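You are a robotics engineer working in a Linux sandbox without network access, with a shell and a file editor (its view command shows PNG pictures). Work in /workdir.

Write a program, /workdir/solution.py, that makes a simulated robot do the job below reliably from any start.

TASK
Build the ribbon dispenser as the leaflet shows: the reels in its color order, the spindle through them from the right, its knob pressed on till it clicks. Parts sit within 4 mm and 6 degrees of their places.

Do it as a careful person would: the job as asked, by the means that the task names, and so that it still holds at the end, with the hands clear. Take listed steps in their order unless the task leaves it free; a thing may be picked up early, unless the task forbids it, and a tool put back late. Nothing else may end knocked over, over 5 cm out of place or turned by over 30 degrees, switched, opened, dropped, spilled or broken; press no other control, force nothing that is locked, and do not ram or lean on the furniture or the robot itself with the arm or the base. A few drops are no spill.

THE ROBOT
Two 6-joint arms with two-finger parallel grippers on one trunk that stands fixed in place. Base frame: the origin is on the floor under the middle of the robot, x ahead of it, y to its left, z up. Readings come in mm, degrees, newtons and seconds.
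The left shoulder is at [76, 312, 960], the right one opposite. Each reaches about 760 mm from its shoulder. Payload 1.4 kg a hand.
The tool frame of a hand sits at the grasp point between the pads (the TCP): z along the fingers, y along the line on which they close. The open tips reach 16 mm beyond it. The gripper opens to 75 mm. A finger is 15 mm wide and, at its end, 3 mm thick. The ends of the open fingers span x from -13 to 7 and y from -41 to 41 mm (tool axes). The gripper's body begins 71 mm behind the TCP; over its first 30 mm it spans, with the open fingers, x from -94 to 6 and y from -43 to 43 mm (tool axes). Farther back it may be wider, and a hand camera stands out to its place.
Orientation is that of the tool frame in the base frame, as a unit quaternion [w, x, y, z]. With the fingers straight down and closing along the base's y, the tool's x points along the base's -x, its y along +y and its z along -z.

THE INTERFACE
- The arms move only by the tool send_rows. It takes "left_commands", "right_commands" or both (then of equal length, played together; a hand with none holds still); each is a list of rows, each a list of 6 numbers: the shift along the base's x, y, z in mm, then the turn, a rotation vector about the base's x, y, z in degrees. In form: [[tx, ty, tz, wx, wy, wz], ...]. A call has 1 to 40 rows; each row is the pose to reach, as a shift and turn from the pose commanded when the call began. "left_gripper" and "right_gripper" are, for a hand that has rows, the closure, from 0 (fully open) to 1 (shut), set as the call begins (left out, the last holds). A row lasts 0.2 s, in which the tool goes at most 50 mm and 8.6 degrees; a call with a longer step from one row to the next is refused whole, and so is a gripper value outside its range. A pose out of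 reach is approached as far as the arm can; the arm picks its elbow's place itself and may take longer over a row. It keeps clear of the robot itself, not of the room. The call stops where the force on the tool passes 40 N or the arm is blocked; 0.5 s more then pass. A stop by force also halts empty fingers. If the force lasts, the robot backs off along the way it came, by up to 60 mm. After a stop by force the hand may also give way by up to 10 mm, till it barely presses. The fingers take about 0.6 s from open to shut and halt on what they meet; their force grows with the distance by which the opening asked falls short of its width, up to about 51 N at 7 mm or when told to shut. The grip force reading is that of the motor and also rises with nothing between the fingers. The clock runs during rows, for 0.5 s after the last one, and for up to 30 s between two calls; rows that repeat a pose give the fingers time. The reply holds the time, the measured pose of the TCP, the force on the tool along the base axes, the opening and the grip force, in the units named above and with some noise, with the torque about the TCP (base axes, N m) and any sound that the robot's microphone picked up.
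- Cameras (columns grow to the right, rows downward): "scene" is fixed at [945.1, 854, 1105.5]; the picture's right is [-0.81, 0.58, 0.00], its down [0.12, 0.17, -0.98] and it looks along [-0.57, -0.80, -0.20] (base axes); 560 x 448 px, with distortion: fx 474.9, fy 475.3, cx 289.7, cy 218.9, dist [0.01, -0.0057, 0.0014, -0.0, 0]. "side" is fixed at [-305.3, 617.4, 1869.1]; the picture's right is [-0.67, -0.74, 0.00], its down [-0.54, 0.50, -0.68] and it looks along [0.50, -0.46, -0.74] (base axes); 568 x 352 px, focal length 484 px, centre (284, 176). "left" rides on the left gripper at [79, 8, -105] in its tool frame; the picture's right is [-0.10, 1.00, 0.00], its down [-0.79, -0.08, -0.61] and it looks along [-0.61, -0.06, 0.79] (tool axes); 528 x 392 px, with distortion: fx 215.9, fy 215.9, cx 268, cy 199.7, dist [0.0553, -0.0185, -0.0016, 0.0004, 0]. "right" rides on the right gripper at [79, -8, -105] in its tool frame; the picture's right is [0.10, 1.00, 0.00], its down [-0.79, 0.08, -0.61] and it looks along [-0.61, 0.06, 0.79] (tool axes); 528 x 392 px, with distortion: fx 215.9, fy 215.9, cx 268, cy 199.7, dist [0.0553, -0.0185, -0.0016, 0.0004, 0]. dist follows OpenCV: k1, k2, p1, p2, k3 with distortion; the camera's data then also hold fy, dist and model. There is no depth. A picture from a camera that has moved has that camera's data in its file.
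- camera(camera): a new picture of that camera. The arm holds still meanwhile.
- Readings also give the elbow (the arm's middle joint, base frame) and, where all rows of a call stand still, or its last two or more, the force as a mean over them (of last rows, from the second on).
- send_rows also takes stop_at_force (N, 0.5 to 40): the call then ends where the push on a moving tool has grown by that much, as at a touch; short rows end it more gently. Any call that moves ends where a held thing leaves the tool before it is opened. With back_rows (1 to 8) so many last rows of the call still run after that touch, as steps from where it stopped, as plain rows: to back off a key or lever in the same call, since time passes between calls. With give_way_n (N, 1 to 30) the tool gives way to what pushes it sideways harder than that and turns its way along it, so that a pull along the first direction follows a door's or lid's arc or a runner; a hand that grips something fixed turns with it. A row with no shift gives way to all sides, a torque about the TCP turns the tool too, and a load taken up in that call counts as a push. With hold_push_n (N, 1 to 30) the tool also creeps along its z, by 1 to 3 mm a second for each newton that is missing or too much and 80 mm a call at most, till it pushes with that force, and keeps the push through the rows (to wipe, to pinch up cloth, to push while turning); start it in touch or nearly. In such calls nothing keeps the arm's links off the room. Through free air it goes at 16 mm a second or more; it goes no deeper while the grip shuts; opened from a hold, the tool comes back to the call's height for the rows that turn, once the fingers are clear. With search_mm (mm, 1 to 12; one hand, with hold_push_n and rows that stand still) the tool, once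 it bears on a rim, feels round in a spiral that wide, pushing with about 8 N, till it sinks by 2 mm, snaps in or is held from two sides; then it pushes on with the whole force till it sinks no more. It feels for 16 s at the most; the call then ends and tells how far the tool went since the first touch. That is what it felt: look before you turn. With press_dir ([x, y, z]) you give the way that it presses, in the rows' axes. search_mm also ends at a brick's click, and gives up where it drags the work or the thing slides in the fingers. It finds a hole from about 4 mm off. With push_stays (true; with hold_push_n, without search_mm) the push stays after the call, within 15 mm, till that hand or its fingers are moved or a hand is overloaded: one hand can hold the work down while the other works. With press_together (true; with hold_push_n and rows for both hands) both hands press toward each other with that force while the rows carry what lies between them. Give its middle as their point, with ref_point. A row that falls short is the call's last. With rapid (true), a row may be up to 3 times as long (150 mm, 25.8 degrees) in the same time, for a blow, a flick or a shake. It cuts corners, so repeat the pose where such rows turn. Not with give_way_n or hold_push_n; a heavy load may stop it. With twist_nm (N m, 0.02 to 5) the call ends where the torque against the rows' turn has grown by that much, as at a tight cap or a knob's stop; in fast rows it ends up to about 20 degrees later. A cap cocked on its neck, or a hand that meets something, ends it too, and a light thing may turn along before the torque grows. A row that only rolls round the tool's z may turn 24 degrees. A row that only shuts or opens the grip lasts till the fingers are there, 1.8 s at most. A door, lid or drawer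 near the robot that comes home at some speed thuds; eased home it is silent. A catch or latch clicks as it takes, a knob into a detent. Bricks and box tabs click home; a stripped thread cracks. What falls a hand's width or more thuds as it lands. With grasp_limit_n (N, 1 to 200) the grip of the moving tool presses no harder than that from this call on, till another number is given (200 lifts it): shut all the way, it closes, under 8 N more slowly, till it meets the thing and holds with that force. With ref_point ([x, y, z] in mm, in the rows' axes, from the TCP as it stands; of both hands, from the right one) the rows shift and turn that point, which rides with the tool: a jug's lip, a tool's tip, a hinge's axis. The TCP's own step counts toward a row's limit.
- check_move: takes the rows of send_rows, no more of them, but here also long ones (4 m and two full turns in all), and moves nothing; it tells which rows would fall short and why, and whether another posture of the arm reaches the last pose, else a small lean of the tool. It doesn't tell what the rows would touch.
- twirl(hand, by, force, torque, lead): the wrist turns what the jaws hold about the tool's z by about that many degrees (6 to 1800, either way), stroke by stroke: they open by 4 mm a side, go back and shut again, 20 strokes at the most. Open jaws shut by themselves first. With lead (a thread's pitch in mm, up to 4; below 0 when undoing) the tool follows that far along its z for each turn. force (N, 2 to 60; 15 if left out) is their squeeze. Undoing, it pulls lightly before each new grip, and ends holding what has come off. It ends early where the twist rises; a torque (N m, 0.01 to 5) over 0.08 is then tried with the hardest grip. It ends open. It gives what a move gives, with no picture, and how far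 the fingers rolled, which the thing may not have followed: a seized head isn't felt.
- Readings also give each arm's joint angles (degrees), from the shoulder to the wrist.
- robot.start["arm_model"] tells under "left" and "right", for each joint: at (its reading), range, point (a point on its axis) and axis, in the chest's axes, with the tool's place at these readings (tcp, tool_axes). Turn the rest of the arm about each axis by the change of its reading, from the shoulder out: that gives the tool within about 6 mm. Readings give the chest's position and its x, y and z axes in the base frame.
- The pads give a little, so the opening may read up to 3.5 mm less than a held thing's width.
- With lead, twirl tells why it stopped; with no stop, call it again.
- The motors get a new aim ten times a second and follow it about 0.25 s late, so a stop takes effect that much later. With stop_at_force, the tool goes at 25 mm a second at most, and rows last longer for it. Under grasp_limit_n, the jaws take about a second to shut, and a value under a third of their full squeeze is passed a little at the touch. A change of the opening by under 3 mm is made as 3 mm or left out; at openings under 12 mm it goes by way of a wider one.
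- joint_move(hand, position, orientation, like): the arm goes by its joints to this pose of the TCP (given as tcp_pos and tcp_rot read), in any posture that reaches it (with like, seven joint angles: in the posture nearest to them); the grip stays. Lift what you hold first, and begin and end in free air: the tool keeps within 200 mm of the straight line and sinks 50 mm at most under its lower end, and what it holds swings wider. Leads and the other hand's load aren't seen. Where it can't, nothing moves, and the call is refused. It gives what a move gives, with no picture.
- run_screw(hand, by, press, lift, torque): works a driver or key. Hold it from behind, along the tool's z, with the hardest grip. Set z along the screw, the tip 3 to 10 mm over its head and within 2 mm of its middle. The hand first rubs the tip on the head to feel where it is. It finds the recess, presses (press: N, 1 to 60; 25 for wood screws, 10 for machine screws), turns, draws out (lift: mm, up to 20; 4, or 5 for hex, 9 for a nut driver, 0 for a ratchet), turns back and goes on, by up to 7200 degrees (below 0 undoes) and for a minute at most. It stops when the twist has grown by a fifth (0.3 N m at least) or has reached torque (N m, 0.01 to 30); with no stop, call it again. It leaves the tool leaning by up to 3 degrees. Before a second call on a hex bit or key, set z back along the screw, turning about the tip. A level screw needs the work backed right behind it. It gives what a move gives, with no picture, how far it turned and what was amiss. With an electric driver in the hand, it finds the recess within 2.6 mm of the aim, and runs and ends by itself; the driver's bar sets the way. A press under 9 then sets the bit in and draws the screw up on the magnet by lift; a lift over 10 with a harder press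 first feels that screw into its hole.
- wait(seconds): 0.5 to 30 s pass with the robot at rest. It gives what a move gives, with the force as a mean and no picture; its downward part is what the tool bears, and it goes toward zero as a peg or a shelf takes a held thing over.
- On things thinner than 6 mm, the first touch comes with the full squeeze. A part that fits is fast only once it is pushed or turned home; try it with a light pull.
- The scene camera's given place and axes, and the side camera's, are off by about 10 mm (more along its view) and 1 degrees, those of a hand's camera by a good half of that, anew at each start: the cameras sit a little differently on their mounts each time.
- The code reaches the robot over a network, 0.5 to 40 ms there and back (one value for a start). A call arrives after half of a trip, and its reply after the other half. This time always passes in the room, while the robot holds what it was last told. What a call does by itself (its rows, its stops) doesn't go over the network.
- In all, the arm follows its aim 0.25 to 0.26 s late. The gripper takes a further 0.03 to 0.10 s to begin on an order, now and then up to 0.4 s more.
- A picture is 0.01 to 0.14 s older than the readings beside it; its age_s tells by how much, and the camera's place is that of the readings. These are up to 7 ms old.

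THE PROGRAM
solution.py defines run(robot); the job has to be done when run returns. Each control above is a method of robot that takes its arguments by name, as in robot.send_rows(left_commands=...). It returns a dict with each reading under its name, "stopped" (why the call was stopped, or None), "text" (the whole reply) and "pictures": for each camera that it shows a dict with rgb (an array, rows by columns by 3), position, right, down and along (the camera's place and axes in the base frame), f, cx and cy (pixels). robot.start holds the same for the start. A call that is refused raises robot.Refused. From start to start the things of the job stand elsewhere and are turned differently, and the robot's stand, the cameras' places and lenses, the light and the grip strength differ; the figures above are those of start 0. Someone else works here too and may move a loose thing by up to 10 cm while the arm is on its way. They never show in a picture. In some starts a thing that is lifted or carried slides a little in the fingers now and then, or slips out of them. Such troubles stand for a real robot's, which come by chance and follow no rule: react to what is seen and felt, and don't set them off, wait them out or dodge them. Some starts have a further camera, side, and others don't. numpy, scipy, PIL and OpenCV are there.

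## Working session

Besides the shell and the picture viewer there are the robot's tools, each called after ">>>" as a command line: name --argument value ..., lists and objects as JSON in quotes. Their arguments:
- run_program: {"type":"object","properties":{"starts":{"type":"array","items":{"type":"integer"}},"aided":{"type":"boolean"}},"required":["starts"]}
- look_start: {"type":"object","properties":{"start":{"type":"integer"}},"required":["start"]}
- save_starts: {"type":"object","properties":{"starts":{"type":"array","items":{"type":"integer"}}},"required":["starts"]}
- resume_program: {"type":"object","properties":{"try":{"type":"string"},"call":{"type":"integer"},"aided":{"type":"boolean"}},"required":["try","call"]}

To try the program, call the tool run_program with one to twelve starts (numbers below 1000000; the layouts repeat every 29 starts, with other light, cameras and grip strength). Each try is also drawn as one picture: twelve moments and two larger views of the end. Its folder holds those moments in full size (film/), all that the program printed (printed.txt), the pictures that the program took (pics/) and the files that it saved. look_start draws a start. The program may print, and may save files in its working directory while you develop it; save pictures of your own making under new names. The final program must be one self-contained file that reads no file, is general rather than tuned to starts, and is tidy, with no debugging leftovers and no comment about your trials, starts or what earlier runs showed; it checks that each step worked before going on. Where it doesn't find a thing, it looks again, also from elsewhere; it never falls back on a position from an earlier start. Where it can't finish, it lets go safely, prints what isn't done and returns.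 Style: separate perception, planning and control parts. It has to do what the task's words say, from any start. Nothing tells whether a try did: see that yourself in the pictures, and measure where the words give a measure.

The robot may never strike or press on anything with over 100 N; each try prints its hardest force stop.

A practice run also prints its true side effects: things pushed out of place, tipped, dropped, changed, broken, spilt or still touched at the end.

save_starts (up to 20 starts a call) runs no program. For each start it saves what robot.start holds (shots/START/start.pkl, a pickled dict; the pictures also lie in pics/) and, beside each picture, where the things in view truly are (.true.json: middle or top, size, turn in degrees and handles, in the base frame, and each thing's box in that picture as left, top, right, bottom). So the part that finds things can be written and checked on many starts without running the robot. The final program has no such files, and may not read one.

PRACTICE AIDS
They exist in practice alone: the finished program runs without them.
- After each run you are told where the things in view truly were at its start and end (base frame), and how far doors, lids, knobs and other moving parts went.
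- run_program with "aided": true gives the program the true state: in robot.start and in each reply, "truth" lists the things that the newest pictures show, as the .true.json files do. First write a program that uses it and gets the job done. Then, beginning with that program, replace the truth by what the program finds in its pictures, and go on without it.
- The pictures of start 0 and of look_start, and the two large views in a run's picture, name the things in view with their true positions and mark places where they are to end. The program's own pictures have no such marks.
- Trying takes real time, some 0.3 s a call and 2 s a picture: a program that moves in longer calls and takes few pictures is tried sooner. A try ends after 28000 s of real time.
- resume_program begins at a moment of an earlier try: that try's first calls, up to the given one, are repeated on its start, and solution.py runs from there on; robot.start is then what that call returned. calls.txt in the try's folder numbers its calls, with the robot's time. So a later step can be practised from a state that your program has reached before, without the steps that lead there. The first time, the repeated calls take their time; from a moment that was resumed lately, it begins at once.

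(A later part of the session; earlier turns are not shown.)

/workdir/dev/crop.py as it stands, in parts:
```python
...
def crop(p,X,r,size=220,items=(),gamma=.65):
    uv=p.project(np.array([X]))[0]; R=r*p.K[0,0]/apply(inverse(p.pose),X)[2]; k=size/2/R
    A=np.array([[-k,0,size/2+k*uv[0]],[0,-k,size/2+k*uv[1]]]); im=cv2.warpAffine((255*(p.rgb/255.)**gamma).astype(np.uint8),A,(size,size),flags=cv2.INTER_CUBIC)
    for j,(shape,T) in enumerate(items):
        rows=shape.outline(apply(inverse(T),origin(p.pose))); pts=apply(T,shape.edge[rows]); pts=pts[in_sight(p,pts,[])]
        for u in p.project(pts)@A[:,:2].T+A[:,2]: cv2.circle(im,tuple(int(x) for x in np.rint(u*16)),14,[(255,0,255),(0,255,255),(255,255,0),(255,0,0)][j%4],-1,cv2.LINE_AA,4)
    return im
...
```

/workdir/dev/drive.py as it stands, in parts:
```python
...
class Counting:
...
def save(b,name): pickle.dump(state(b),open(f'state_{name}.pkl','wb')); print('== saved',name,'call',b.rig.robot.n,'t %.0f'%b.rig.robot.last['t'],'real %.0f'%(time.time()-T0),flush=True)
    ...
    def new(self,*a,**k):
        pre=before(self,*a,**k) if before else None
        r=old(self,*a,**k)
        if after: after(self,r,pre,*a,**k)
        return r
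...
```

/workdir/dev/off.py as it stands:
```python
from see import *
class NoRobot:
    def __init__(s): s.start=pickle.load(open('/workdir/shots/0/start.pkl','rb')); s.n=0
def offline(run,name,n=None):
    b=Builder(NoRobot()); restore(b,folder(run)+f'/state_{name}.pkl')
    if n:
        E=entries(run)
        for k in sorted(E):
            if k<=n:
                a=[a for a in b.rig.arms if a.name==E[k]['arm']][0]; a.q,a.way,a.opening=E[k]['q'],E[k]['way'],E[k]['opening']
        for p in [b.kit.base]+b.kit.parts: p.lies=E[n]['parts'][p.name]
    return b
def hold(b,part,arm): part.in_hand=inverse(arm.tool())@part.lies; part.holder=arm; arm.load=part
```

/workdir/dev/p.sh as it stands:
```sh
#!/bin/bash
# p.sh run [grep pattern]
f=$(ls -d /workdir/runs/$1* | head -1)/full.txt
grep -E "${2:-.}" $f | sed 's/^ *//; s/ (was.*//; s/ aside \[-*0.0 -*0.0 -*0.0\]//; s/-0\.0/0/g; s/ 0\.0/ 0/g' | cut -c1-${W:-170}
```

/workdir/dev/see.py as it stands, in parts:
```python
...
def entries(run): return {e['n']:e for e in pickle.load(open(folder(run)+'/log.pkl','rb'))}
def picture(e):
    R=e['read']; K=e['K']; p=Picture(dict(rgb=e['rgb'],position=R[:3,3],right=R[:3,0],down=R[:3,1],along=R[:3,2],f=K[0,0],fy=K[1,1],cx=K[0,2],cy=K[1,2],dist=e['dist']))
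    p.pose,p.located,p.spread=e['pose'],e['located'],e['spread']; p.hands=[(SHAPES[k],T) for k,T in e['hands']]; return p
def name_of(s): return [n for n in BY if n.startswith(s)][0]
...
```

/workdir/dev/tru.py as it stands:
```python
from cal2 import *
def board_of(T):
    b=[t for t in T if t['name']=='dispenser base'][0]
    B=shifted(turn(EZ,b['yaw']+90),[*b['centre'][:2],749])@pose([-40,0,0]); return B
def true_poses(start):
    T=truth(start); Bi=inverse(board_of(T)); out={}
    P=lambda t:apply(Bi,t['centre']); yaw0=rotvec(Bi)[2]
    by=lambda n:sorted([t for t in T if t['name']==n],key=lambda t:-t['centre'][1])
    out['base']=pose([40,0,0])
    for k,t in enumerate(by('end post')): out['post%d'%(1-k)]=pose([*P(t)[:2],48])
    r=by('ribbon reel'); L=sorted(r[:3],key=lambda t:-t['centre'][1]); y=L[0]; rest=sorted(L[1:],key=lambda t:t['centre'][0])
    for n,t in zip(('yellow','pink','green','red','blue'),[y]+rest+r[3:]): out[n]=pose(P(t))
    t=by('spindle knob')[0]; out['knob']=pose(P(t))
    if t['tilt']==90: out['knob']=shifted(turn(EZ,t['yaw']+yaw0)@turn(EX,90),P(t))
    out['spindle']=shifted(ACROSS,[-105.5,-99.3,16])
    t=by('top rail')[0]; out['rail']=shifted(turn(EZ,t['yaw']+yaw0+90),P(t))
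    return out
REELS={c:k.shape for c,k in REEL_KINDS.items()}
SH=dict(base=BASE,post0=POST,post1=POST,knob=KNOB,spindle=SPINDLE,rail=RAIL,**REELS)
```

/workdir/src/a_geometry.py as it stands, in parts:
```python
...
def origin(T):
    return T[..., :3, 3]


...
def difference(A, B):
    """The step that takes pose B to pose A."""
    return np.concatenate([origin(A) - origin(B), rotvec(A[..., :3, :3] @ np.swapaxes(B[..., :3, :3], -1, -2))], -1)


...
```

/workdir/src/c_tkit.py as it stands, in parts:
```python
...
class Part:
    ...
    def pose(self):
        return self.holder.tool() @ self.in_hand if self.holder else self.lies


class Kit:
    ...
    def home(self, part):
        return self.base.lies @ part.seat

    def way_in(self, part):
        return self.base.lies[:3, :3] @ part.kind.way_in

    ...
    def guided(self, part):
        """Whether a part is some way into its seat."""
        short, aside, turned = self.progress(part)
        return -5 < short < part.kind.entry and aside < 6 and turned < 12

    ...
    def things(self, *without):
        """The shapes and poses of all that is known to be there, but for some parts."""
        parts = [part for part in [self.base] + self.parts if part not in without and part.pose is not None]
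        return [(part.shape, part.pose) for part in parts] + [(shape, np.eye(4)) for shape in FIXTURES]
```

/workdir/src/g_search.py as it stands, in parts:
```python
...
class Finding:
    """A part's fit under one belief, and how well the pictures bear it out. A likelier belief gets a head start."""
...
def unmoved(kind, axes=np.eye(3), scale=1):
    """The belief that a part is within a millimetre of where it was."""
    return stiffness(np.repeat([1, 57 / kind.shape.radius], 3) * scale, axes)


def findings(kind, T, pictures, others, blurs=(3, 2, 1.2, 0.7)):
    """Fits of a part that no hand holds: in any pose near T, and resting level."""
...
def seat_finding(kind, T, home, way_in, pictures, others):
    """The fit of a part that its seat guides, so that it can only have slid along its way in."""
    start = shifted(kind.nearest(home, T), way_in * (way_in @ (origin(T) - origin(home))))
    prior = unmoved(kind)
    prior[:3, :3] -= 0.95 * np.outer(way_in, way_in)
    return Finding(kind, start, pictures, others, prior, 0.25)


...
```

>>> run_program --starts '[0,8,9,13,17,23]' --aided true

```text
start 0: the program ran to its end; ended at 1395 s after 630 calls; force stops 0; side effects: none; picture: runs/031_start0/film.png
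truly, at the start (base frame, mm): dispenser base middle [555.0, -37.0, 771.0], turned -91.0 degrees; end post middle [607.0, 163.0, 799.0], turned -91.0 degrees; end post middle [607.0, 243.0, 799.0], turned -91.0 degrees; ribbon reel middle [538.0, -253.0, 760.0], turned -142.0 degrees; ribbon reel middle [434.0, 304.0, 760.0], turned -18.0 degrees; ribbon reel middle [497.0, -377.0, 760.0], turned -14.0 degrees; ribbon reel middle [393.0, 164.0, 760.0], turned 178.0 degrees; ribbon reel middle [519.0, 195.0, 760.0], turned 43.0 degrees; reel spindle middle [409.0, -41.0, 765.0], turned 179.0 degrees; top rail middle [680.0, -376.0, 753.0], turned 81.0 degrees; spindle knob middle [360.0, -240.0, 759.0], turned -75.0 degrees
truly, at the end (base frame, mm): dispenser base middle [555.0, -37.0, 771.0], turned -91.0 degrees; end post middle [554.0, -119.0, 805.0], turned -90.0 degrees; end post middle [555.0, 45.0, 805.0], turned -91.0 degrees; ribbon reel middle [555.0, 20.0, 802.0], turned 179.0 degrees; ribbon reel middle [555.0, -9.0, 802.0], turned 179.0 degrees; ribbon reel middle [555.0, -37.0, 802.0], turned 179.0 degrees; ribbon reel middle [554.0, -65.0, 802.0], turned -1.0 degrees; ribbon reel middle [554.0, -93.0, 802.0], turned 179.0 degrees; reel spindle middle [555.0, -41.0, 802.0], turned 180.0 degrees; top rail middle [555.0, -36.0, 849.0], turned 90.0 degrees; spindle knob middle [555.0, 62.0, 802.0], turned 0.0 degrees
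   [158] stopped in row 9 (left hand): the held thing left the tool; the commanded pose is now the measured one
yellow reel: a move ended early (stopped in row 9 (left hand): the held thing left the tool; the commanded pose is now the measured one)
green reel: the green reel can't be seated as it is held
spindle: the base is not seen where it should be
spindle: the base is not seen where it should be
knob: the base is not seen where it should be
knob: the base is not seen where it should be
calls 630 pictures 171 real 960
seated: ['rig', 'lef', 'red', 'yel', 'blu', 'pin', 'gre', 'spi', 'kno', 'top']

start 8: the program ran to its end; ended at 1124 s after 504 calls; force stops 0; side effects: none; picture: runs/031_start8/film.png
truly, at the start (base frame, mm): dispenser base middle [610.0, -91.0, 771.0], turned -90.0 degrees; end post middle [659.0, 110.0, 799.0], turned -90.0 degrees; end post middle [658.0, 190.0, 799.0], turned -90.0 degrees; ribbon reel middle [535.0, -290.0, 760.0], turned -133.0 degrees; ribbon reel middle [475.0, 256.0, 760.0], turned 52.0 degrees; ribbon reel middle [500.0, -479.0, 760.0], turned 177.0 degrees; ribbon reel middle [439.0, 111.0, 760.0], turned -124.0 degrees; ribbon reel middle [563.0, 159.0, 760.0], turned -122.0 degrees; reel spindle middle [465.0, -97.0, 765.0], turned -180.0 degrees; top rail middle [723.0, -242.0, 755.0], turned -83.0 degrees; spindle knob middle [455.0, -343.0, 759.0], turned -135.0 degrees
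truly, at the end (base frame, mm): dispenser base middle [610.0, -91.0, 771.0], turned -90.0 degrees; end post middle [611.0, -172.0, 805.0], turned -90.0 degrees; end post middle [609.0, -8.0, 805.0], turned -90.0 degrees; ribbon reel middle [610.0, -34.0, 802.0], turned 179.0 degrees; ribbon reel middle [610.0, -62.0, 803.0], turned -180.0 degrees; ribbon reel middle [610.0, -90.0, 802.0], turned -180.0 degrees; ribbon reel middle [610.0, -118.0, 802.0], turned -180.0 degrees; ribbon reel middle [611.0, -147.0, 802.0], turned 0.0 degrees; reel spindle middle [610.0, -96.0, 802.0], turned -179.0 degrees; top rail middle [723.0, -242.0, 755.0], turned -83.0 degrees; spindle knob middle [547.0, 229.0, 759.0], turned 42.0 degrees
knob: the spindle is not where it was
knob: the spindle is not where it was
knob: the spindle is not where it was
knob: the spindle is not where it was
knob: the spindle is not where it was
knob: the spindle is not where it was
GIVEUP the knob is not fitted
calls 504 pictures 143 real 823
seated: ['rig', 'lef', 'red', 'yel', 'blu', 'pin', 'gre', 'spi']

start 9: the program ran to its end; ended at 950 s after 398 calls; force stops 0; side effects: none; picture: runs/031_start9/film.png
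truly, at the start (base frame, mm): dispenser base middle [555.0, -140.0, 771.0], turned -90.0 degrees; end post middle [605.0, 60.0, 799.0], turned -90.0 degrees; end post middle [605.0, 140.0, 799.0], turned -90.0 degrees; ribbon reel middle [546.0, -335.0, 760.0], turned 2.0 degrees; ribbon reel middle [472.0, 229.0, 760.0], turned -142.0 degrees; ribbon reel middle [563.0, -462.0, 760.0], turned -5.0 degrees; ribbon reel middle [378.0, 45.0, 760.0], turned -135.0 degrees; ribbon reel middle [510.0, 110.0, 760.0], turned -122.0 degrees; reel spindle middle [409.0, -145.0, 765.0], turned -180.0 degrees; top rail middle [691.0, -482.0, 753.0], turned -107.0 degrees; spindle knob middle [406.0, -425.0, 759.0], turned 161.0 degrees
truly, at the end (base frame, mm): dispenser base middle [555.0, -140.0, 771.0], turned -90.0 degrees; end post middle [555.0, -222.0, 805.0], turned -90.0 degrees; end post middle [555.0, -58.0, 805.0], turned -91.0 degrees; ribbon reel middle [555.0, -83.0, 802.0], turned -179.0 degrees; ribbon reel middle [555.0, -112.0, 802.0], turned -180.0 degrees; ribbon reel middle [555.0, -139.0, 802.0], turned -180.0 degrees; ribbon reel middle [555.0, -167.0, 803.0], turned -4.0 degrees; ribbon reel middle [555.0, -196.0, 802.0], turned -180.0 degrees; reel spindle middle [503.0, -427.0, 757.0], turned -35.0 degrees; top rail middle [691.0, -482.0, 753.0], turned -107.0 degrees; spindle knob middle [406.0, -425.0, 759.0], turned 161.0 degrees; ribbon dispenser board middle [515.0, -140.0, 752.0], turned -90.0 degrees
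spindle: the base is not seen where it should be
spindle: the base is not seen where it should be
spindle: the base is not seen where it should be
spindle: the base is not seen where it should be
spindle: the base is not seen where it should be
spindle: the base is not seen where it should be
GIVEUP the spindle is not fitted
calls 398 pictures 118 real 681
seated: ['rig', 'lef', 'red', 'yel', 'blu', 'pin', 'gre']

start 13: the program ran to its end; ended at 1068 s after 453 calls; force stops 0; side effects: none; picture: runs/031_start13/film.png
truly, at the start (base frame, mm): dispenser base middle [605.0, -40.0, 771.0], turned -90.0 degrees; end post middle [655.0, 160.0, 799.0], turned -90.0 degrees; end post middle [655.0, 240.0, 799.0], turned -90.0 degrees; ribbon reel middle [565.0, -260.0, 760.0], turned 90.0 degrees; ribbon reel middle [501.0, 351.0, 760.0], turned 30.0 degrees; ribbon reel middle [523.0, -400.0, 760.0], turned 162.0 degrees; ribbon reel middle [475.0, 160.0, 760.0], turned -159.0 degrees; ribbon reel middle [578.0, 196.0, 760.0], turned 72.0 degrees; reel spindle middle [459.0, -46.0, 765.0], turned -180.0 degrees; top rail middle [640.0, -302.0, 760.0], turned 82.0 degrees; spindle knob middle [496.0, -276.0, 759.0], turned 60.0 degrees
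truly, at the end (base frame, mm): dispenser base middle [605.0, -40.0, 771.0], turned -90.0 degrees; end post middle [605.0, -122.0, 805.0], turned -90.0 degrees; end post middle [605.0, 42.0, 805.0], turned -90.0 degrees; ribbon reel middle [605.0, 17.0, 802.0], turned 180.0 degrees; ribbon reel middle [605.0, -12.0, 802.0], turned -7.0 degrees; ribbon reel middle [605.0, -40.0, 802.0], turned 180.0 degrees; ribbon reel middle [605.0, -67.0, 802.0], turned 173.0 degrees; ribbon reel middle [605.0, -96.0, 802.0], turned 0.0 degrees; reel spindle middle [575.0, -339.0, 757.0], turned -22.0 degrees; top rail middle [640.0, -302.0, 760.0], turned 82.0 degrees; spindle knob middle [496.0, -276.0, 759.0], turned 60.0 degrees
spindle: the base is not seen where it should be
spindle: the base is not seen where it should be
spindle: the base is not seen where it should be
spindle: the base is not seen where it should be
spindle: the base is not seen where it should be
spindle: the base is not seen where it should be
GIVEUP the spindle is not fitted
calls 453 pictures 128 real 764
seated: ['rig', 'lef', 'red', 'yel', 'blu', 'pin', 'gre']

start 17: the program ran to its end; ended at 863 s after 386 calls; force stops 0; side effects: none; picture: runs/031_start17/film.png
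truly, at the start (base frame, mm): dispenser base middle [555.0, -90.0, 771.0], turned -90.0 degrees; end post middle [605.0, 110.0, 799.0], turned -90.0 degrees; end post middle [605.0, 190.0, 799.0], turned -90.0 degrees; ribbon reel middle [540.0, -264.0, 760.0], turned 176.0 degrees; ribbon reel middle [444.0, 255.0, 760.0], turned -8.0 degrees; ribbon reel middle [545.0, -422.0, 760.0], turned -158.0 degrees; ribbon reel middle [379.0, 107.0, 760.0], turned 99.0 degrees; ribbon reel middle [510.0, 160.0, 760.0], turned -122.0 degrees; reel spindle middle [409.0, -95.0, 765.0], turned -180.0 degrees; top rail middle [637.0, -418.0, 763.0], turned -80.0 degrees; spindle knob middle [426.0, -306.0, 759.0], turned -134.0 degrees
truly, at the end (base frame, mm): dispenser base middle [555.0, -90.0, 771.0], turned -90.0 degrees; end post middle [555.0, -172.0, 805.0], turned -90.0 degrees; end post middle [555.0, -8.0, 805.0], turned -91.0 degrees; ribbon reel middle [555.0, -33.0, 803.0], turned -180.0 degrees; ribbon reel middle [555.0, -62.0, 802.0], turned -2.0 degrees; ribbon reel middle [555.0, -89.0, 802.0], turned 0.0 degrees; ribbon reel middle [555.0, -117.0, 802.0], turned 0.0 degrees; ribbon reel middle [555.0, -146.0, 802.0], turned 0.0 degrees; reel spindle middle [462.0, -378.0, 757.0], turned -36.0 degrees; top rail middle [637.0, -418.0, 763.0], turned -80.0 degrees; spindle knob middle [426.0, -306.0, 759.0], turned -134.0 degrees
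spindle: the base is not seen where it should be
spindle: the base is not seen where it should be
spindle: the base is not seen where it should be
spindle: the base is not seen where it should be
spindle: the base is not seen where it should be
spindle: the base is not seen where it should be
GIVEUP the spindle is not fitted
calls 386 pictures 115 real 632
seated: ['rig', 'lef', 'red', 'yel', 'blu', 'pin', 'gre']

start 23: the program ran to its end; ended at 745 s after 328 calls; force stops 0; side effects: ribbon green is still touched; picture: runs/031_start23/film.png
truly, at the start (base frame, mm): dispenser base middle [455.0, -40.0, 771.0], turned -90.0 degrees; end post middle [505.0, 160.0, 799.0], turned -90.0 degrees; end post middle [505.0, 240.0, 799.0], turned -90.0 degrees; ribbon reel middle [379.0, -237.0, 760.0], turned 55.0 degrees; ribbon reel middle [316.0, 323.0, 760.0], turned 25.0 degrees; ribbon reel middle [402.0, -379.0, 760.0], turned -33.0 degrees; ribbon reel middle [356.0, 116.0, 760.0], turned -118.0 degrees; ribbon reel middle [410.0, 210.0, 760.0], turned -122.0 degrees; reel spindle middle [309.0, -46.0, 765.0], turned -180.0 degrees; top rail middle [582.0, -363.0, 754.0], turned -41.0 degrees; spindle knob middle [233.0, -250.0, 751.0], turned -80.0 degrees; ribbon dispenser board middle [415.0, -40.0, 752.0], turned -90.0 degrees
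truly, at the end (base frame, mm): dispenser base middle [455.0, -40.0, 771.0], turned -90.0 degrees; end post middle [455.0, -122.0, 805.0], turned -91.0 degrees; end post middle [455.0, 42.0, 805.0], turned -90.0 degrees; ribbon reel middle [455.0, 17.0, 802.0], turned 0.0 degrees; ribbon reel middle [455.0, -12.0, 803.0], turned 0.0 degrees; ribbon reel middle [455.0, -39.0, 803.0], turned -124.0 degrees; ribbon reel middle [455.0, -68.0, 802.0], turned 0.0 degrees; ribbon reel middle [308.0, -382.0, 992.0], turned -176.0 degrees; reel spindle middle [309.0, -45.0, 765.0], turned -180.0 degrees; top rail middle [582.0, -363.0, 754.0], turned -41.0 degrees; spindle knob middle [233.0, -250.0, 751.0], turned -80.0 degrees
green reel: a move ended early (out of reach)
green reel: a move ended early (out of reach)
green reel: a move ended early (out of reach)
green reel: a move ended early (out of reach)
green reel: a move ended early (out of reach)
GIVEUP the green reel is not fitted
while withdrawing: no place is found to lay the green reel down
calls 328 pictures 78 real 548
seated: ['rig', 'lef', 'red', 'yel', 'blu', 'pin']
```

```bash
cd /workdir; dev/p.sh 031_start9 | sed -n '/saved 6/,$p' | head -50; echo; dev/p.sh 031_start23 | sed -n '/saved 5/,$p' | head -40
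```

```text
== saved 6 call 292 t 645 real 505
[292] PLAN spindle: right w24 yaw-0 tilt4 direct cost 0  0.1s
[298] spindle moved [0.3 -1.7 -2.3 -2.4 0 -0.3]
spindle: the spindle is 11 mm from where it was
[306] spindle moved [-0.5 1.1 2.3 2.3 -6.4 -0.2]
[306] PLAN spindle: right w24 yaw180 tilt4 direct cost 0  0.1s
[311] spindle moved [0 -1.5 -1.9 -2.4 0 0]
spindle: the spindle is 10 mm from where it was
[319] spindle moved [0.2 0.6 1.9 2.4 6.9 0.2]
[319] PLAN spindle: right w24 yaw0 tilt4 direct cost 0  0.1s
[330] grasped, opening 22.7
[331] line -> tips [-146.4 0.4 -8.1] turn [0.0 0 0.1] F [-0.6 -0.3 -1.3]
[337] base NOT SURE
spindle: the base is not seen where it should be
[341] PLAN spindle: right w24 yaw0 tilt59 direct cost 0  0.1s
[348] base NOT SURE
spindle: the base is not seen where it should be
[352] PLAN spindle: right w24 yaw0 tilt60 direct cost 0  0.1s
[358] base NOT SURE
spindle: the base is not seen where it should be
[362] PLAN spindle: right w24 yaw0 tilt60 direct cost 0  0.1s
[368] base NOT SURE
spindle: the base is not seen where it should be
[372] PLAN spindle: right w24 yaw0 tilt60 direct cost 0  0.1s
[378] base NOT SURE
spindle: the base is not seen where it should be
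[382] PLAN spindle: right w24 yaw0 tilt60 direct cost 0  0.1s
[388] base NOT SURE
spindle: the base is not seen where it should be
GIVEUP the spindle is not fitted
[393] line -> tips [-89.5 -485.4 -49.0] turn [-20.3 0 158.5] F [-2.9 -0.1 -1.1]
calls 398 pictures 118 real 681

== saved 5 call 272 t 575 real 449
[272] PLAN green reel: left w56 yaw-62 tilt0 air to right w22 at [-21.9 167.4 141.0] cost 4.4  0.9s
[278] grasped, opening 55.1
[292] grasped, opening 21.7
[293] PLAN green reel: right w22 yaw15 tilt69 direct cost 2.4  0.1s
[296] left hand out of reach, approached as far as the arm can: row 20 (row 20: the arm would meet the other arm; short by 5.0 mm and 2.0 degrees)
green reel: a move ended early (out of reach)
[297] PLAN green reel: right w22 yaw-1 tilt45 direct cost 2.4  0.1s
[300] left hand out of reach, approached as far as the arm can: row 22 (row 22: the arm would meet the other arm; short by 4.0 mm and 1.0 degrees)
green reel: a move ended early (out of reach)
[301] PLAN green reel: right w22 yaw-0 tilt45 direct cost 2.4  0.1s
[304] left hand out of reach, approached as far as the arm can: row 23 (row 23: the arm would meet the other arm; short by 7.0 mm and 1.0 degrees)
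green reel: a move ended early (out of reach)
[305] PLAN green reel: right w22 yaw-1 tilt45 direct cost 2.4  0.1s
[308] left hand out of reach, approached as far as the arm can: row 23 (row 23: the arm would meet the other arm; short by 9.0 mm and 2.0 degrees)
green reel: a move ended early (out of reach)
[309] PLAN green reel: right w22 yaw-0 tilt45 direct cost 2.4  0.1s
[312] left hand out of reach, approached as far as the arm can: row 23 (row 23: the arm would meet the other arm; short by 6.0 mm and 1.0 degrees)
green reel: a move ended early (out of reach)
[313] PLAN green reel: right w22 yaw-1 tilt45 direct cost 2.4  0.1s
[316] left hand out of reach, approached as far as the arm can: row 23 (row 23: the arm would meet the other arm; short by 8.0 mm and 1.0 degrees)
green reel: a move ended early (out of reach)
[317] PLAN green reel: right w22 yaw-0 tilt45 direct cost 2.4  0.1s
[320] left hand out of reach, approached as far as the arm can: row 23 (row 23: the arm would meet the other arm; short by 8.0 mm and 1.0 degrees)
green reel: a move ended early (out of reach)
[322] PLAN green reel: right w22 yaw-1 tilt45 direct cost 2.4  0.1s
[325] left hand out of reach, approached as far as the arm can: row 23 (row 23: the arm would meet the other arm; short by 10.0 mm and 2.0 degrees)
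green reel: a move ended early (out of reach)
GIVEUP the green reel is not fitted
while withdrawing: no place is found to lay the green reel down
calls 328 pictures 78 real 548
```

```bash
cd /workdir; dev/p.sh 031_start8 | sed -n '/saved 7/,$p' | head -40; echo;  dev/p.sh 031_start0 | sed -n '/saved 6/,$p' | head -120
```

```text
== saved 7 call 361 t 756 real 574
[367] knob moved [0.1 -0.1 0 0 0 162.0]
[367] PLAN knob: right w24 yaw-74 tilt0 mat to left w24 at [-60.0 0 10.0] cost 5.1  3.7s
[376] grasped, opening 22.1
[386] PLAN knob: left w24 yaw-5 tilt45 direct cost 2.0  0.3s
[396] grasped, opening 22.1
[398] knob held moved [-0.3 -0.1 0.9 -0.6 3.3 0]
[403] measured tips [-1.0 29.2 -2.2] turn [1.7 0 1.2] base [-0.2 -0.1 -0.2]
[406] spindle moved [0.1 2.9 -0.3 0.1 0 -0.1]
[408] spindle moved [0 2.9 0.1 0 0 0]
[410] grasped, opening 22.4
[412] aimed in 1, J1, hover 3.9 tips [-0.1 11.0 -0.2] turn [-0.1 0 -0.1]
[413] base NOT SURE
knob: the base is not seen where it should be
[425] PLAN knob: left w24 yaw-48 tilt68 direct cost 0.1  0.2s
[429] measured tips [0.3 30.4 0.8] turn [0.6 0 0] base [-0.1 -0.2 -0.1]
[432] spindle NOT SURE
[432] spindle NOT SURE
knob: the spindle is not where it was
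[435] PLAN knob: left w24 yaw-53 tilt59 direct cost 0.1  0.2s
[439] measured tips [-0.5 30.9 -0.8] turn [1.6 0 1.0] base [0.1 0 0]
[442] spindle NOT SURE
[442] spindle NOT SURE
knob: the spindle is not where it was
[445] PLAN knob: left w24 yaw-62 tilt51 direct cost 0  0.2s
[449] measured tips [-0.4 30.7 0.4] turn [-0.9 0 0.9] base [0.0 0 0]
[452] spindle NOT SURE
[452] spindle NOT SURE
knob: the spindle is not where it was
[455] PLAN knob: left w24 yaw-63 tilt52 direct cost 0.1  0.2s
[459] measured tips [0.6 32.4 -1.6] turn [1.0 0 0.8] base [-0.1 0 0]
[462] spindle NOT SURE
[462] spindle NOT SURE
knob: the spindle is not where it was
[465] PLAN knob: left w24 yaw-55 tilt59 direct cost 0.1  0.2s
[469] measured tips [1.7 32.4 -1.7] turn [-0.2 0 0.5] base [0.0 0 0]
[472] spindle NOT SURE
[472] spindle NOT SURE
knob: the spindle is not where it was
[475] PLAN knob: left w24 yaw-56 tilt59 direct cost 0.1  0.2s

== saved 6 call 383 t 800 real 595
[383] PLAN spindle: right w24 yaw95 tilt15 direct cost 0  0.1s
[391] grasped, opening 22.7
[392] line -> tips [-146.8 -1.3 -9.4] turn [-0.1 0 0.1] F [-0.8 -0.6 -0.5]
[397] base NOT SURE
spindle: the base is not seen where it should be
[404] PLAN spindle: right w24 yaw17 tilt61 direct cost 0.1  0.1s
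[408] base NOT SURE
spindle: the base is not seen where it should be
[415] PLAN spindle: right w24 yaw17 tilt61 direct cost 0.1  0.1s
[419] measured tips [-0.5 -206.2 1.3] turn [0.2 0 0] base [0.1 0.6 0.2]
[420] aimed in 1, J1, hover 4.3 tips [-0.9 -187.5 0.3] turn [0.0 0 0.1]
[422] measured tips [-0.1 -190.9 0.4] turn [0.1 0 0.3] base [0.0 -0.1 0]
[423] aimed in 1, J1, hover 3.9 tips [-0.2 -187.5 -0.8] turn [-0.2 0 0]
[424] line -> tips [-0.1 -179.0 -1.0] turn [-0.3 0 0.1] F [-0.2 1.0 -1.6]
[426] measured tips [0.1 -179.4 -0.9] turn [-0.3 0 0] base [0.0 -0.1 0]
[427] line -> tips [2.3 -28.5 0.3] turn [-0.1 0 0.1] F [-0.4 0.5 -0.2]
[427] aimed in 1, J1, hover 5.0 tips [-1.2 -23.5 0.3] turn [-0.1 0 0.1]
[429] measured tips [2.4 -28.5 0] turn [-0.2 0 0] base [-0.4 -0.2 0.1]
[430] aimed in 1, J1, hover 4.7 tips [-0.7 -23.5 0] turn [-0.3 0 0]
[431] line -> tips [-0.6 -15.9 -0.8] turn [-0.2 0 0.1] F [-0.9 -0.4 -0.6]
[433] measured tips [0.0 -17.0 0.4] turn [0.1 0 0] base [0.1 -0.1 0.1]
[434] line -> tips [0.9 0.3 -0.9] turn [-0.1 0 -0.1] F [-1.3 -0.5 -1.0]
[439] SEATED spindle tips [-0.3 1.8 -0.2] turn [0.0 0 0] base [-0.3 0 0.2]
== saved 7 call 439 t 925 real 677
[445] knob moved [0.8 -0.9 0 0 0 -2.2]
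[445] PLAN knob: left w24 yaw-46 tilt45 direct cost 1.8  0.3s
[453] grasped, opening 22.3
[460] knob held moved [-0.2 -0.1 0.6 2.8 0 1.0]
[460] measured tips [-0.6 30.7 0.9] turn [3.0 0 1.2] base [0.1 -0.2 -0.4]
[467] grasped, opening 22.5
[470] aimed in 2, J1, hover 6.0 tips [0.1 11.0 0.2] turn [0.2 0 -0.8]
[471] base NOT SURE
knob: the base is not seen where it should be
[482] PLAN knob: left w24 yaw-90 tilt46 direct cost 0.1  0.2s
[486] measured tips [-1.1 31.6 -2.1] turn [-0.3 0 0] base [0.1 -0.6 0]
[489] spindle moved [-1.1 -3.4 -1.8 -0.1 0 0.1]
[492] grasped, opening 22.5
[495] aimed in 2, J1, hover 6.1 tips [0 11.0 0.2] turn [0.9 0 -0.4]
[496] base NOT SURE
knob: the base is not seen where it should be
[507] PLAN knob: left w24 yaw-65 tilt52 direct cost 0.1  0.2s
[511] measured tips [-0.7 32.3 -0.4] turn [0.2 0 -1.4] base [0.6 -0.2 -0.1]
[518] grasped, opening 22.5
[521] aimed in 2, J1, hover 5.7 tips [-0.2 11.0 0.5] turn [0.1 0 0.2]
[522] measured tips [2.8 16.4 0.6] turn [-0.2 0 -1.0] base [-0.3 0 0]
[523] aimed in 1, J1, hover 5.3 tips [-0.1 11.0 0.2] turn [0.2 0 -1.4]
[524] line -> tips [-0.4 1.8 -0.6] turn [-0.2 0 -0.2] F [3.0 -0.1 -1.1]
[530] heard: snap
[539] spindle moved [1.6 0.9 -1.7 -0.1 0 -0.7]
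[539] knob moved [3.7 3.7 -1.9 -0.1 0 1.6]
[539] SEATED knob tips [-0.3 0 -0.5] turn [-0.8 0 0.3] base [0.1 -0.4 -0.1]
== saved 8 call 539 t 1164 real 849
[560] top rail moved [22.9 -3.6 0.1 -0.2 -0.8 -2.1]
[572] top rail moved [11.1 -4.0 2.4 18.0 -2.2 163.4]
[585] top rail moved [28.3 -29.1 0 0 0 130.8]
[585] PLAN top rail: right w30 yaw14 tilt40 direct cost 4.6  0.3s
[595] grasped, opening 28.8
[601] measured tips [-5.3 -1.6 34.6 -2.4 -1.6 32.8] turn [-0.6 0.6 -1.0] base [-0.2 0.6 0.2]
[612] aimed in 11, J2, hover 5.9 tips [1.1 -0.6 11.5 2.1 -0.7 12.5] turn [0.3 0 -0.4]
[614] measured tips [2.3 0 16.9 3.7 0 18.2] turn [0.5 0.1 -0.5] base [-0.1 0 0]
[617] aimed in 3, J2, hover 7.0 tips [-0.1 0.1 10.9 0.4 0 13.1] turn [0.8 0.4 -0.2]
[618] line -> tips [0.1 -0.6 5.0 0.4 -0.6 4.7] turn [-0.1 -0.3 -0.1] F [-9.0 -1.8 -1.7]
[619] line -> tips [-0.5 0.6 -0.4 -0.8 0.6 0] turn [0.1 0.1 0.1] F [-3.1 -1.1 -0.3]
[624] SEATED top rail tips [0.7 0.5 -0.2 -0.1 0.4 0] turn [0.1 -0.1 0.3] base [0.1 0.1 0]
== saved 9 call 624 t 1377 real 953
calls 630 pictures 171 real 960
```

```bash
cd /workdir; cat > dev/b1.py <<'E'
from off import *
run,n=sys.argv[1],[int(x) for x in sys.argv[2:]]
E=entries(run); b=offline(run,'6'); kit=b.kit
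for p in [kit.base]+kit.parts: p.lies=E[n[-1]]['parts'][p.name]
pics=[picture(E[k]) for k in n]
for ps in [[p] for p in pics]+[pics]:
    f=findings(BASE_KIND,kit.base.lies,ps,kit.things(kit.base))[0]
    print('col %.2f sup %.2f seen %.3f'%(f.colours,f.support,f.seen),difference(f.pose,kit.base.lies))
E
python3 dev/b1.py 031_start9 336 337; python3 dev/b1.py 031_start9 347 348;python3 dev/b1.py 031_start0 471; S=380 C=3 python3 dev/see.py 031_start9 base 150 336 337 348
```

```text
col 0.00 sup 0.00 seen 0.000 [ 0.    0.   -0.    0.    0.01 -0.  ]
col 1.00 sup 0.70 seen 0.015 [-1.86  0.87 -0.    0.    0.01  1.47]
col 1.00 sup 0.70 seen 0.015 [-1.86  0.87 -0.    0.    0.01  1.47]
col 0.00 sup 0.00 seen 0.000 [ 0.    0.    0.01 -0.    0.02  0.  ]
col 1.00 sup 0.67 seen 0.015 [-1.06  0.67  0.01 -0.    0.02  0.91]
col 1.00 sup 0.67 seen 0.015 [-1.06  0.67  0.01 -0.    0.02  0.91]
col 0.69 sup 0.75 seen 0.030 [ 0.16 -0.05  0.01  0.    0.02  0.08]
col 0.69 sup 0.75 seen 0.030 [ 0.16 -0.05  0.01  0.    0.02  0.08]
```

View /workdir/view/a.png

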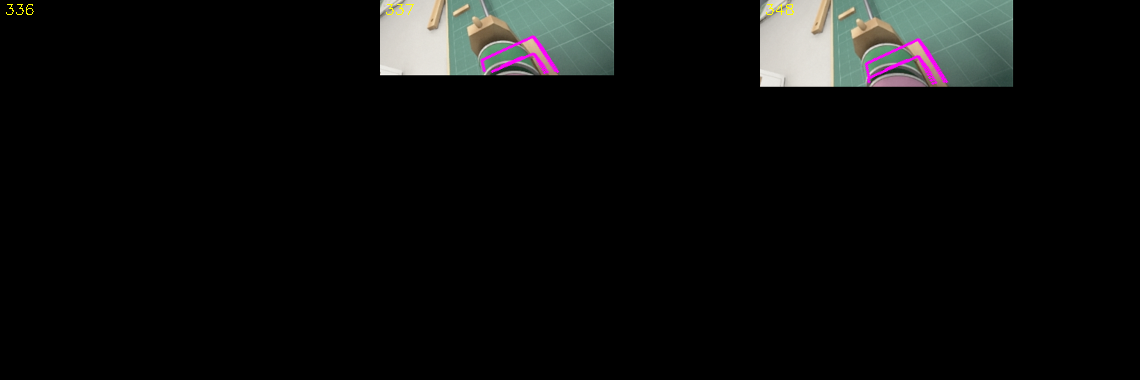

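```bash
cd /workdir; S=400 C=3 python3 dev/see.py 031_start9 spindle,right 0 336 337; cat dev/mont.py dev/crop.py
```

```text
import sys,pickle,numpy as np,cv2
from PIL import Image
def mont(ims,cols,out,scale=1):
    ims=[cv2.resize(i,None,fx=scale,fy=scale,interpolation=cv2.INTER_CUBIC) if scale!=1 else i for i in ims]
    h=max(i.shape[0] for i in ims);w=max(i.shape[1] for i in ims)
    rows=(len(ims)+cols-1)//cols
    W=np.zeros((rows*h,cols*w,3),np.uint8)
    for k,i in enumerate(ims): W[k//cols*h:k//cols*h+i.shape[0],k%cols*w:k%cols*w+i.shape[1]]=i
    Image.fromarray(W).save(out)
def lab(im,t):
    im=np.ascontiguousarray(im).copy(); cv2.putText(im,str(t),(4,14),0,0.5,(255,255,0),1); return im
from tru import *
def crop(p,X,r,size=220,items=(),gamma=.65):
    uv=p.project(np.array([X]))[0]; R=r*p.K[0,0]/apply(inverse(p.pose),X)[2]; k=size/2/R
    A=np.array([[-k,0,size/2+k*uv[0]],[0,-k,size/2+k*uv[1]]]); im=cv2.warpAffine((255*(p.rgb/255.)**gamma).astype(np.uint8),A,(size,size),flags=cv2.INTER_CUBIC)
    for j,(shape,T) in enumerate(items):
        rows=shape.outline(apply(inverse(T),origin(p.pose))); pts=apply(T,shape.edge[rows]); pts=pts[in_sight(p,pts,[])]
        for u in p.project(pts)@A[:,:2].T+A[:,2]: cv2.circle(im,tuple(int(x) for x in np.rint(u*16)),14,[(255,0,255),(0,255,255),(255,255,0),(255,0,0)][j%4],-1,cv2.LINE_AA,4)
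    return im
if __name__=='__main__':
    ims=[]
    for s in(3,15,23):
        M,S=load(f'/workdir/runs/014_start{s}'); pics=[x.picture for n in S for x in S[n]]; P=true_poses(s)
        for key in('post0','post1'):
            T=P["post0"]; side=-1 if key=='post0' else 1
            ps=[p for p in pics if side*unit(origin(p.pose)-origin(T))[1]>.35]; ims.append(crop(nearest_pictures(ps,POST,T,[],1)[0],origin(T),55))
        for key in('spindle','knob'):
            for p in nearest_pictures(pics,KNOB,P[key],[],2): ims.append(crop(p,origin(P[key]),28,items=[(SH[key],P[key])]))
    mont(ims,6,'/workdir/view/a.png')
```

View /workdir/view/a.png

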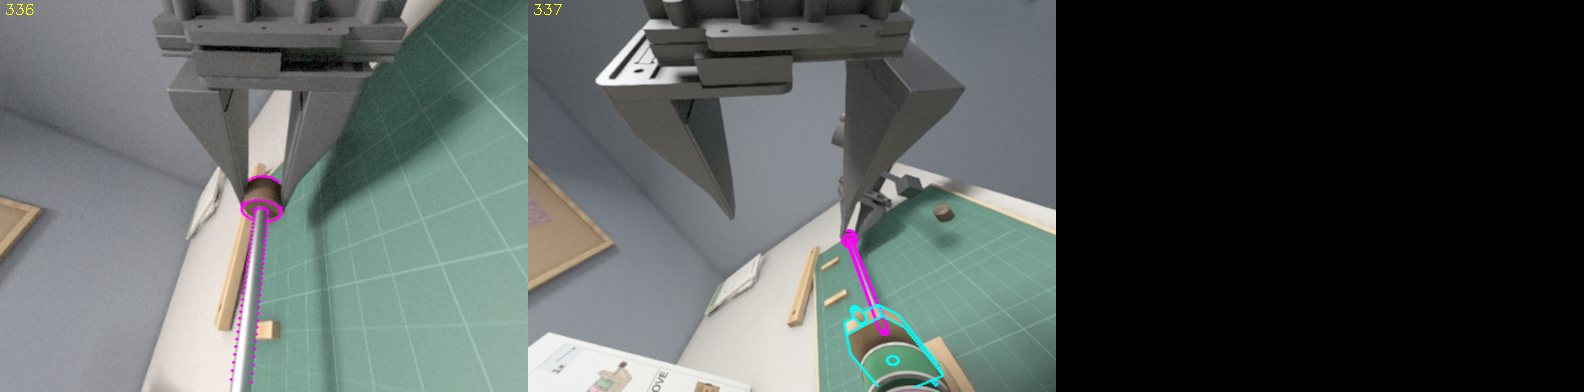

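```bash
cd /workdir; cat > dev/b2.py <<'E'
from off import *
run,st,name,n=sys.argv[1],sys.argv[2],name_of(sys.argv[3]),[int(x) for x in sys.argv[4:]]
E=entries(run); b=offline(run,st); kit=b.kit
prev=max(k for k in E if k<n[0])
for p in [kit.base]+kit.parts: p.lies=E[prev]['parts'][p.name]
part=[p for p in [kit.base]+kit.parts if p.name==name][0]; print(origin(part.lies),part.lies[:3,2])
pics=[picture(E[k]) for k in n]; o=kit.things(part)
F=findings(part.kind,part.lies,pics,o)+[Finding(part.kind,part.lies,pics,o,unmoved(part.kind),0.1)]
if kit.guided(part): F.append(seat_finding(part.kind,part.lies,kit.home(part),kit.way_in(part),pics,o))
for f in F: print('worth %.2f col %.2f sup %.2f seen %.3f'%(f.worth,f.colours,f.support,f.seen),origin(f.pose),f.pose[:3,2],difference(f.pose,part.lies))
E
python3 dev/b2.py 031_start9 6 spi 298;python3 dev/b2.py 031_start9 6 spi 311; python3 dev/b2.py 031_start8 7 spi 406;python3 dev/b2.py 031_start8 7 spi 408; python3 dev/b2.py 031_start8 7 spi 432; S=400 C=3 python3 dev/see.py 031_start9 spindle 0 298; cp view/a.png view/b.png;  S=300 C=4 python3 dev/see.py 031_start8 spindle,right 60 406 408 432 442;  python3 -c "
from PIL import Image
a=Image.open('view/a.png');b=Image.open('view/b.png').crop((0,0,528,392));o=Image.new('RGB',(1200,692));o.paste(a,(0,0));o.paste(b,(0,300));o.save('view/a.png')"
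```

```text
[-105.59  -99.59   16.  ] [-0.  1. -0.]
worth 1.64 col 0.76 sup 0.61 seen 0.148 [-105.26 -101.31   13.65] [ 0.    1.   -0.04] [ 0.33 -1.72 -2.35 -2.4  -0.24 -0.34]
worth 1.64 col 0.71 sup 0.55 seen 0.149 [-105.57  -98.84   16.  ] [-0.  1. -0.] [ 0.02  0.75 -0.    0.   -0.24 -0.01]
worth 1.60 col 0.70 sup 0.56 seen 0.149 [-105.51  -99.38   15.43] [-0.  1. -0.] [ 0.08  0.21 -0.57 -0.06 -0.   -0.03]
[-105.62  -99.5    16.  ] [-0.  1. -0.]
worth 1.73 col 0.67 sup 0.71 seen 0.149 [-105.66 -100.97   14.13] [-0.    1.   -0.04] [-0.04 -1.47 -1.87 -2.39 -0.67  0.01]
worth 1.68 col 0.62 sup 0.61 seen 0.151 [-105.65  -98.95   16.  ] [ 0.  1. -0.] [-0.03  0.54 -0.   -0.   -0.67 -0.07]
worth 1.68 col 0.64 sup 0.63 seen 0.151 [-105.63  -99.54   15.42] [-0.  1. -0.] [-0.01 -0.04 -0.58 -0.16 -0.   -0.02]
[ 40.15 -99.29  52.93] [-0.  1. -0.]
worth 1.19 col 0.38 sup 0.60 seen 0.060 [ 39.73 -98.5   52.42] [0.02 1.   0.04] [-0.42  0.78 -0.52  2.53 -0.04 -1.48]
worth 1.23 col 0.38 sup 0.56 seen 0.060 [ 39.66 -99.12  52.25] [-0.  1.  0.] [-0.5   0.17 -0.68  0.05  0.   -0.02]
worth 1.37 col 0.33 sup 0.58 seen 0.060 [ 39.7  -96.41  52.63] [0. 1. 0.] [-0.46  2.88 -0.3   0.06 -0.   -0.33]
[ 39.69 -96.48  52.63] [0. 1. 0.]
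worth 1.40 col 0.66 sup 0.60 seen 0.058 [ 39.85 -93.12  52.57] [ 0.05  1.   -0.01] [ 0.16  3.36 -0.06 -0.41  0.05 -2.95]
worth 1.46 col 0.69 sup 0.56 seen 0.059 [ 40.1  -96.24  52.49] [0. 1. 0.] [ 0.42  0.24 -0.14  0.01 -0.    0.03]
worth 1.66 col 0.72 sup 0.58 seen 0.059 [ 39.65 -93.61  52.76] [0. 1. 0.] [-0.04  2.87  0.13 -0.03 -0.   -0.  ]
[ 40.64 -94.6   53.14] [ 0.  1. -0.]
worth 0.22 col 0.42 sup 0.00 seen 0.002 [ 40.64 -94.6   53.14] [ 0.  1. -0.] [0. 0. 0. 0. 0. 0.]
worth 0.32 col 0.42 sup 0.00 seen 0.002 [ 40.64 -94.6   53.14] [ 0.  1. -0.] [0. 0. 0. 0. 0. 0.]
worth 0.47 col 0.42 sup 0.00 seen 0.002 [ 40.13 -94.6   53.49] [ 0.  1. -0.] [-0.5   0.    0.36  0.11 -0.    0.02]
```

View /workdir/view/a.png

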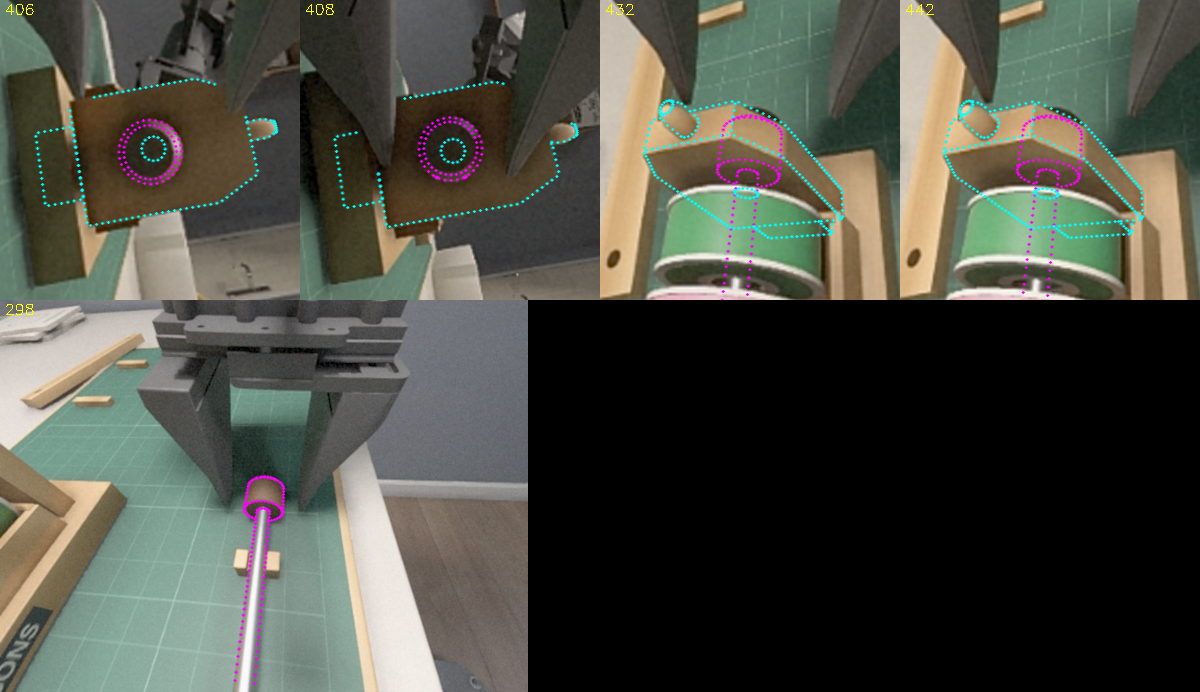

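```bash
cd /workdir; grep -l check_move dev/*.py; grep -rh -A3 "check_move" runs/*/calls.txt | head -8 | cut -c1-300; sed -n '294,298p' runs/031_start23/calls.txt | cut -c1-400; ls runs/031_start23; grep -h "check" runs/0[01]*/printed.txt | head -5 | cut -c1-400
```

```text
dev/probe.py
2 0.9 s check_move
3 4.0 s send_rows
4 6.7 s send_rows
5 6.7 s camera
--
196 236.7 s check_move
197 238.9 s send_rows
198 239.6 s joint_move
294 624.1 s send_rows
295 626.1 s send_rows
296 630.8 s send_rows
297 631.5 s joint_move
298 637.6 s send_rows
calls.txt
film
film.png
full.txt
log.pkl
moves.pkl
pics
printed.txt
solution.py
state_0.pkl
state_1.pkl
state_2.pkl
state_3.pkl
state_4.pkl
state_5.pkl
state_survey.pkl
    self.check(part, eyes)
  File "/workdir/src/q_seating.py", line 78, in check
```

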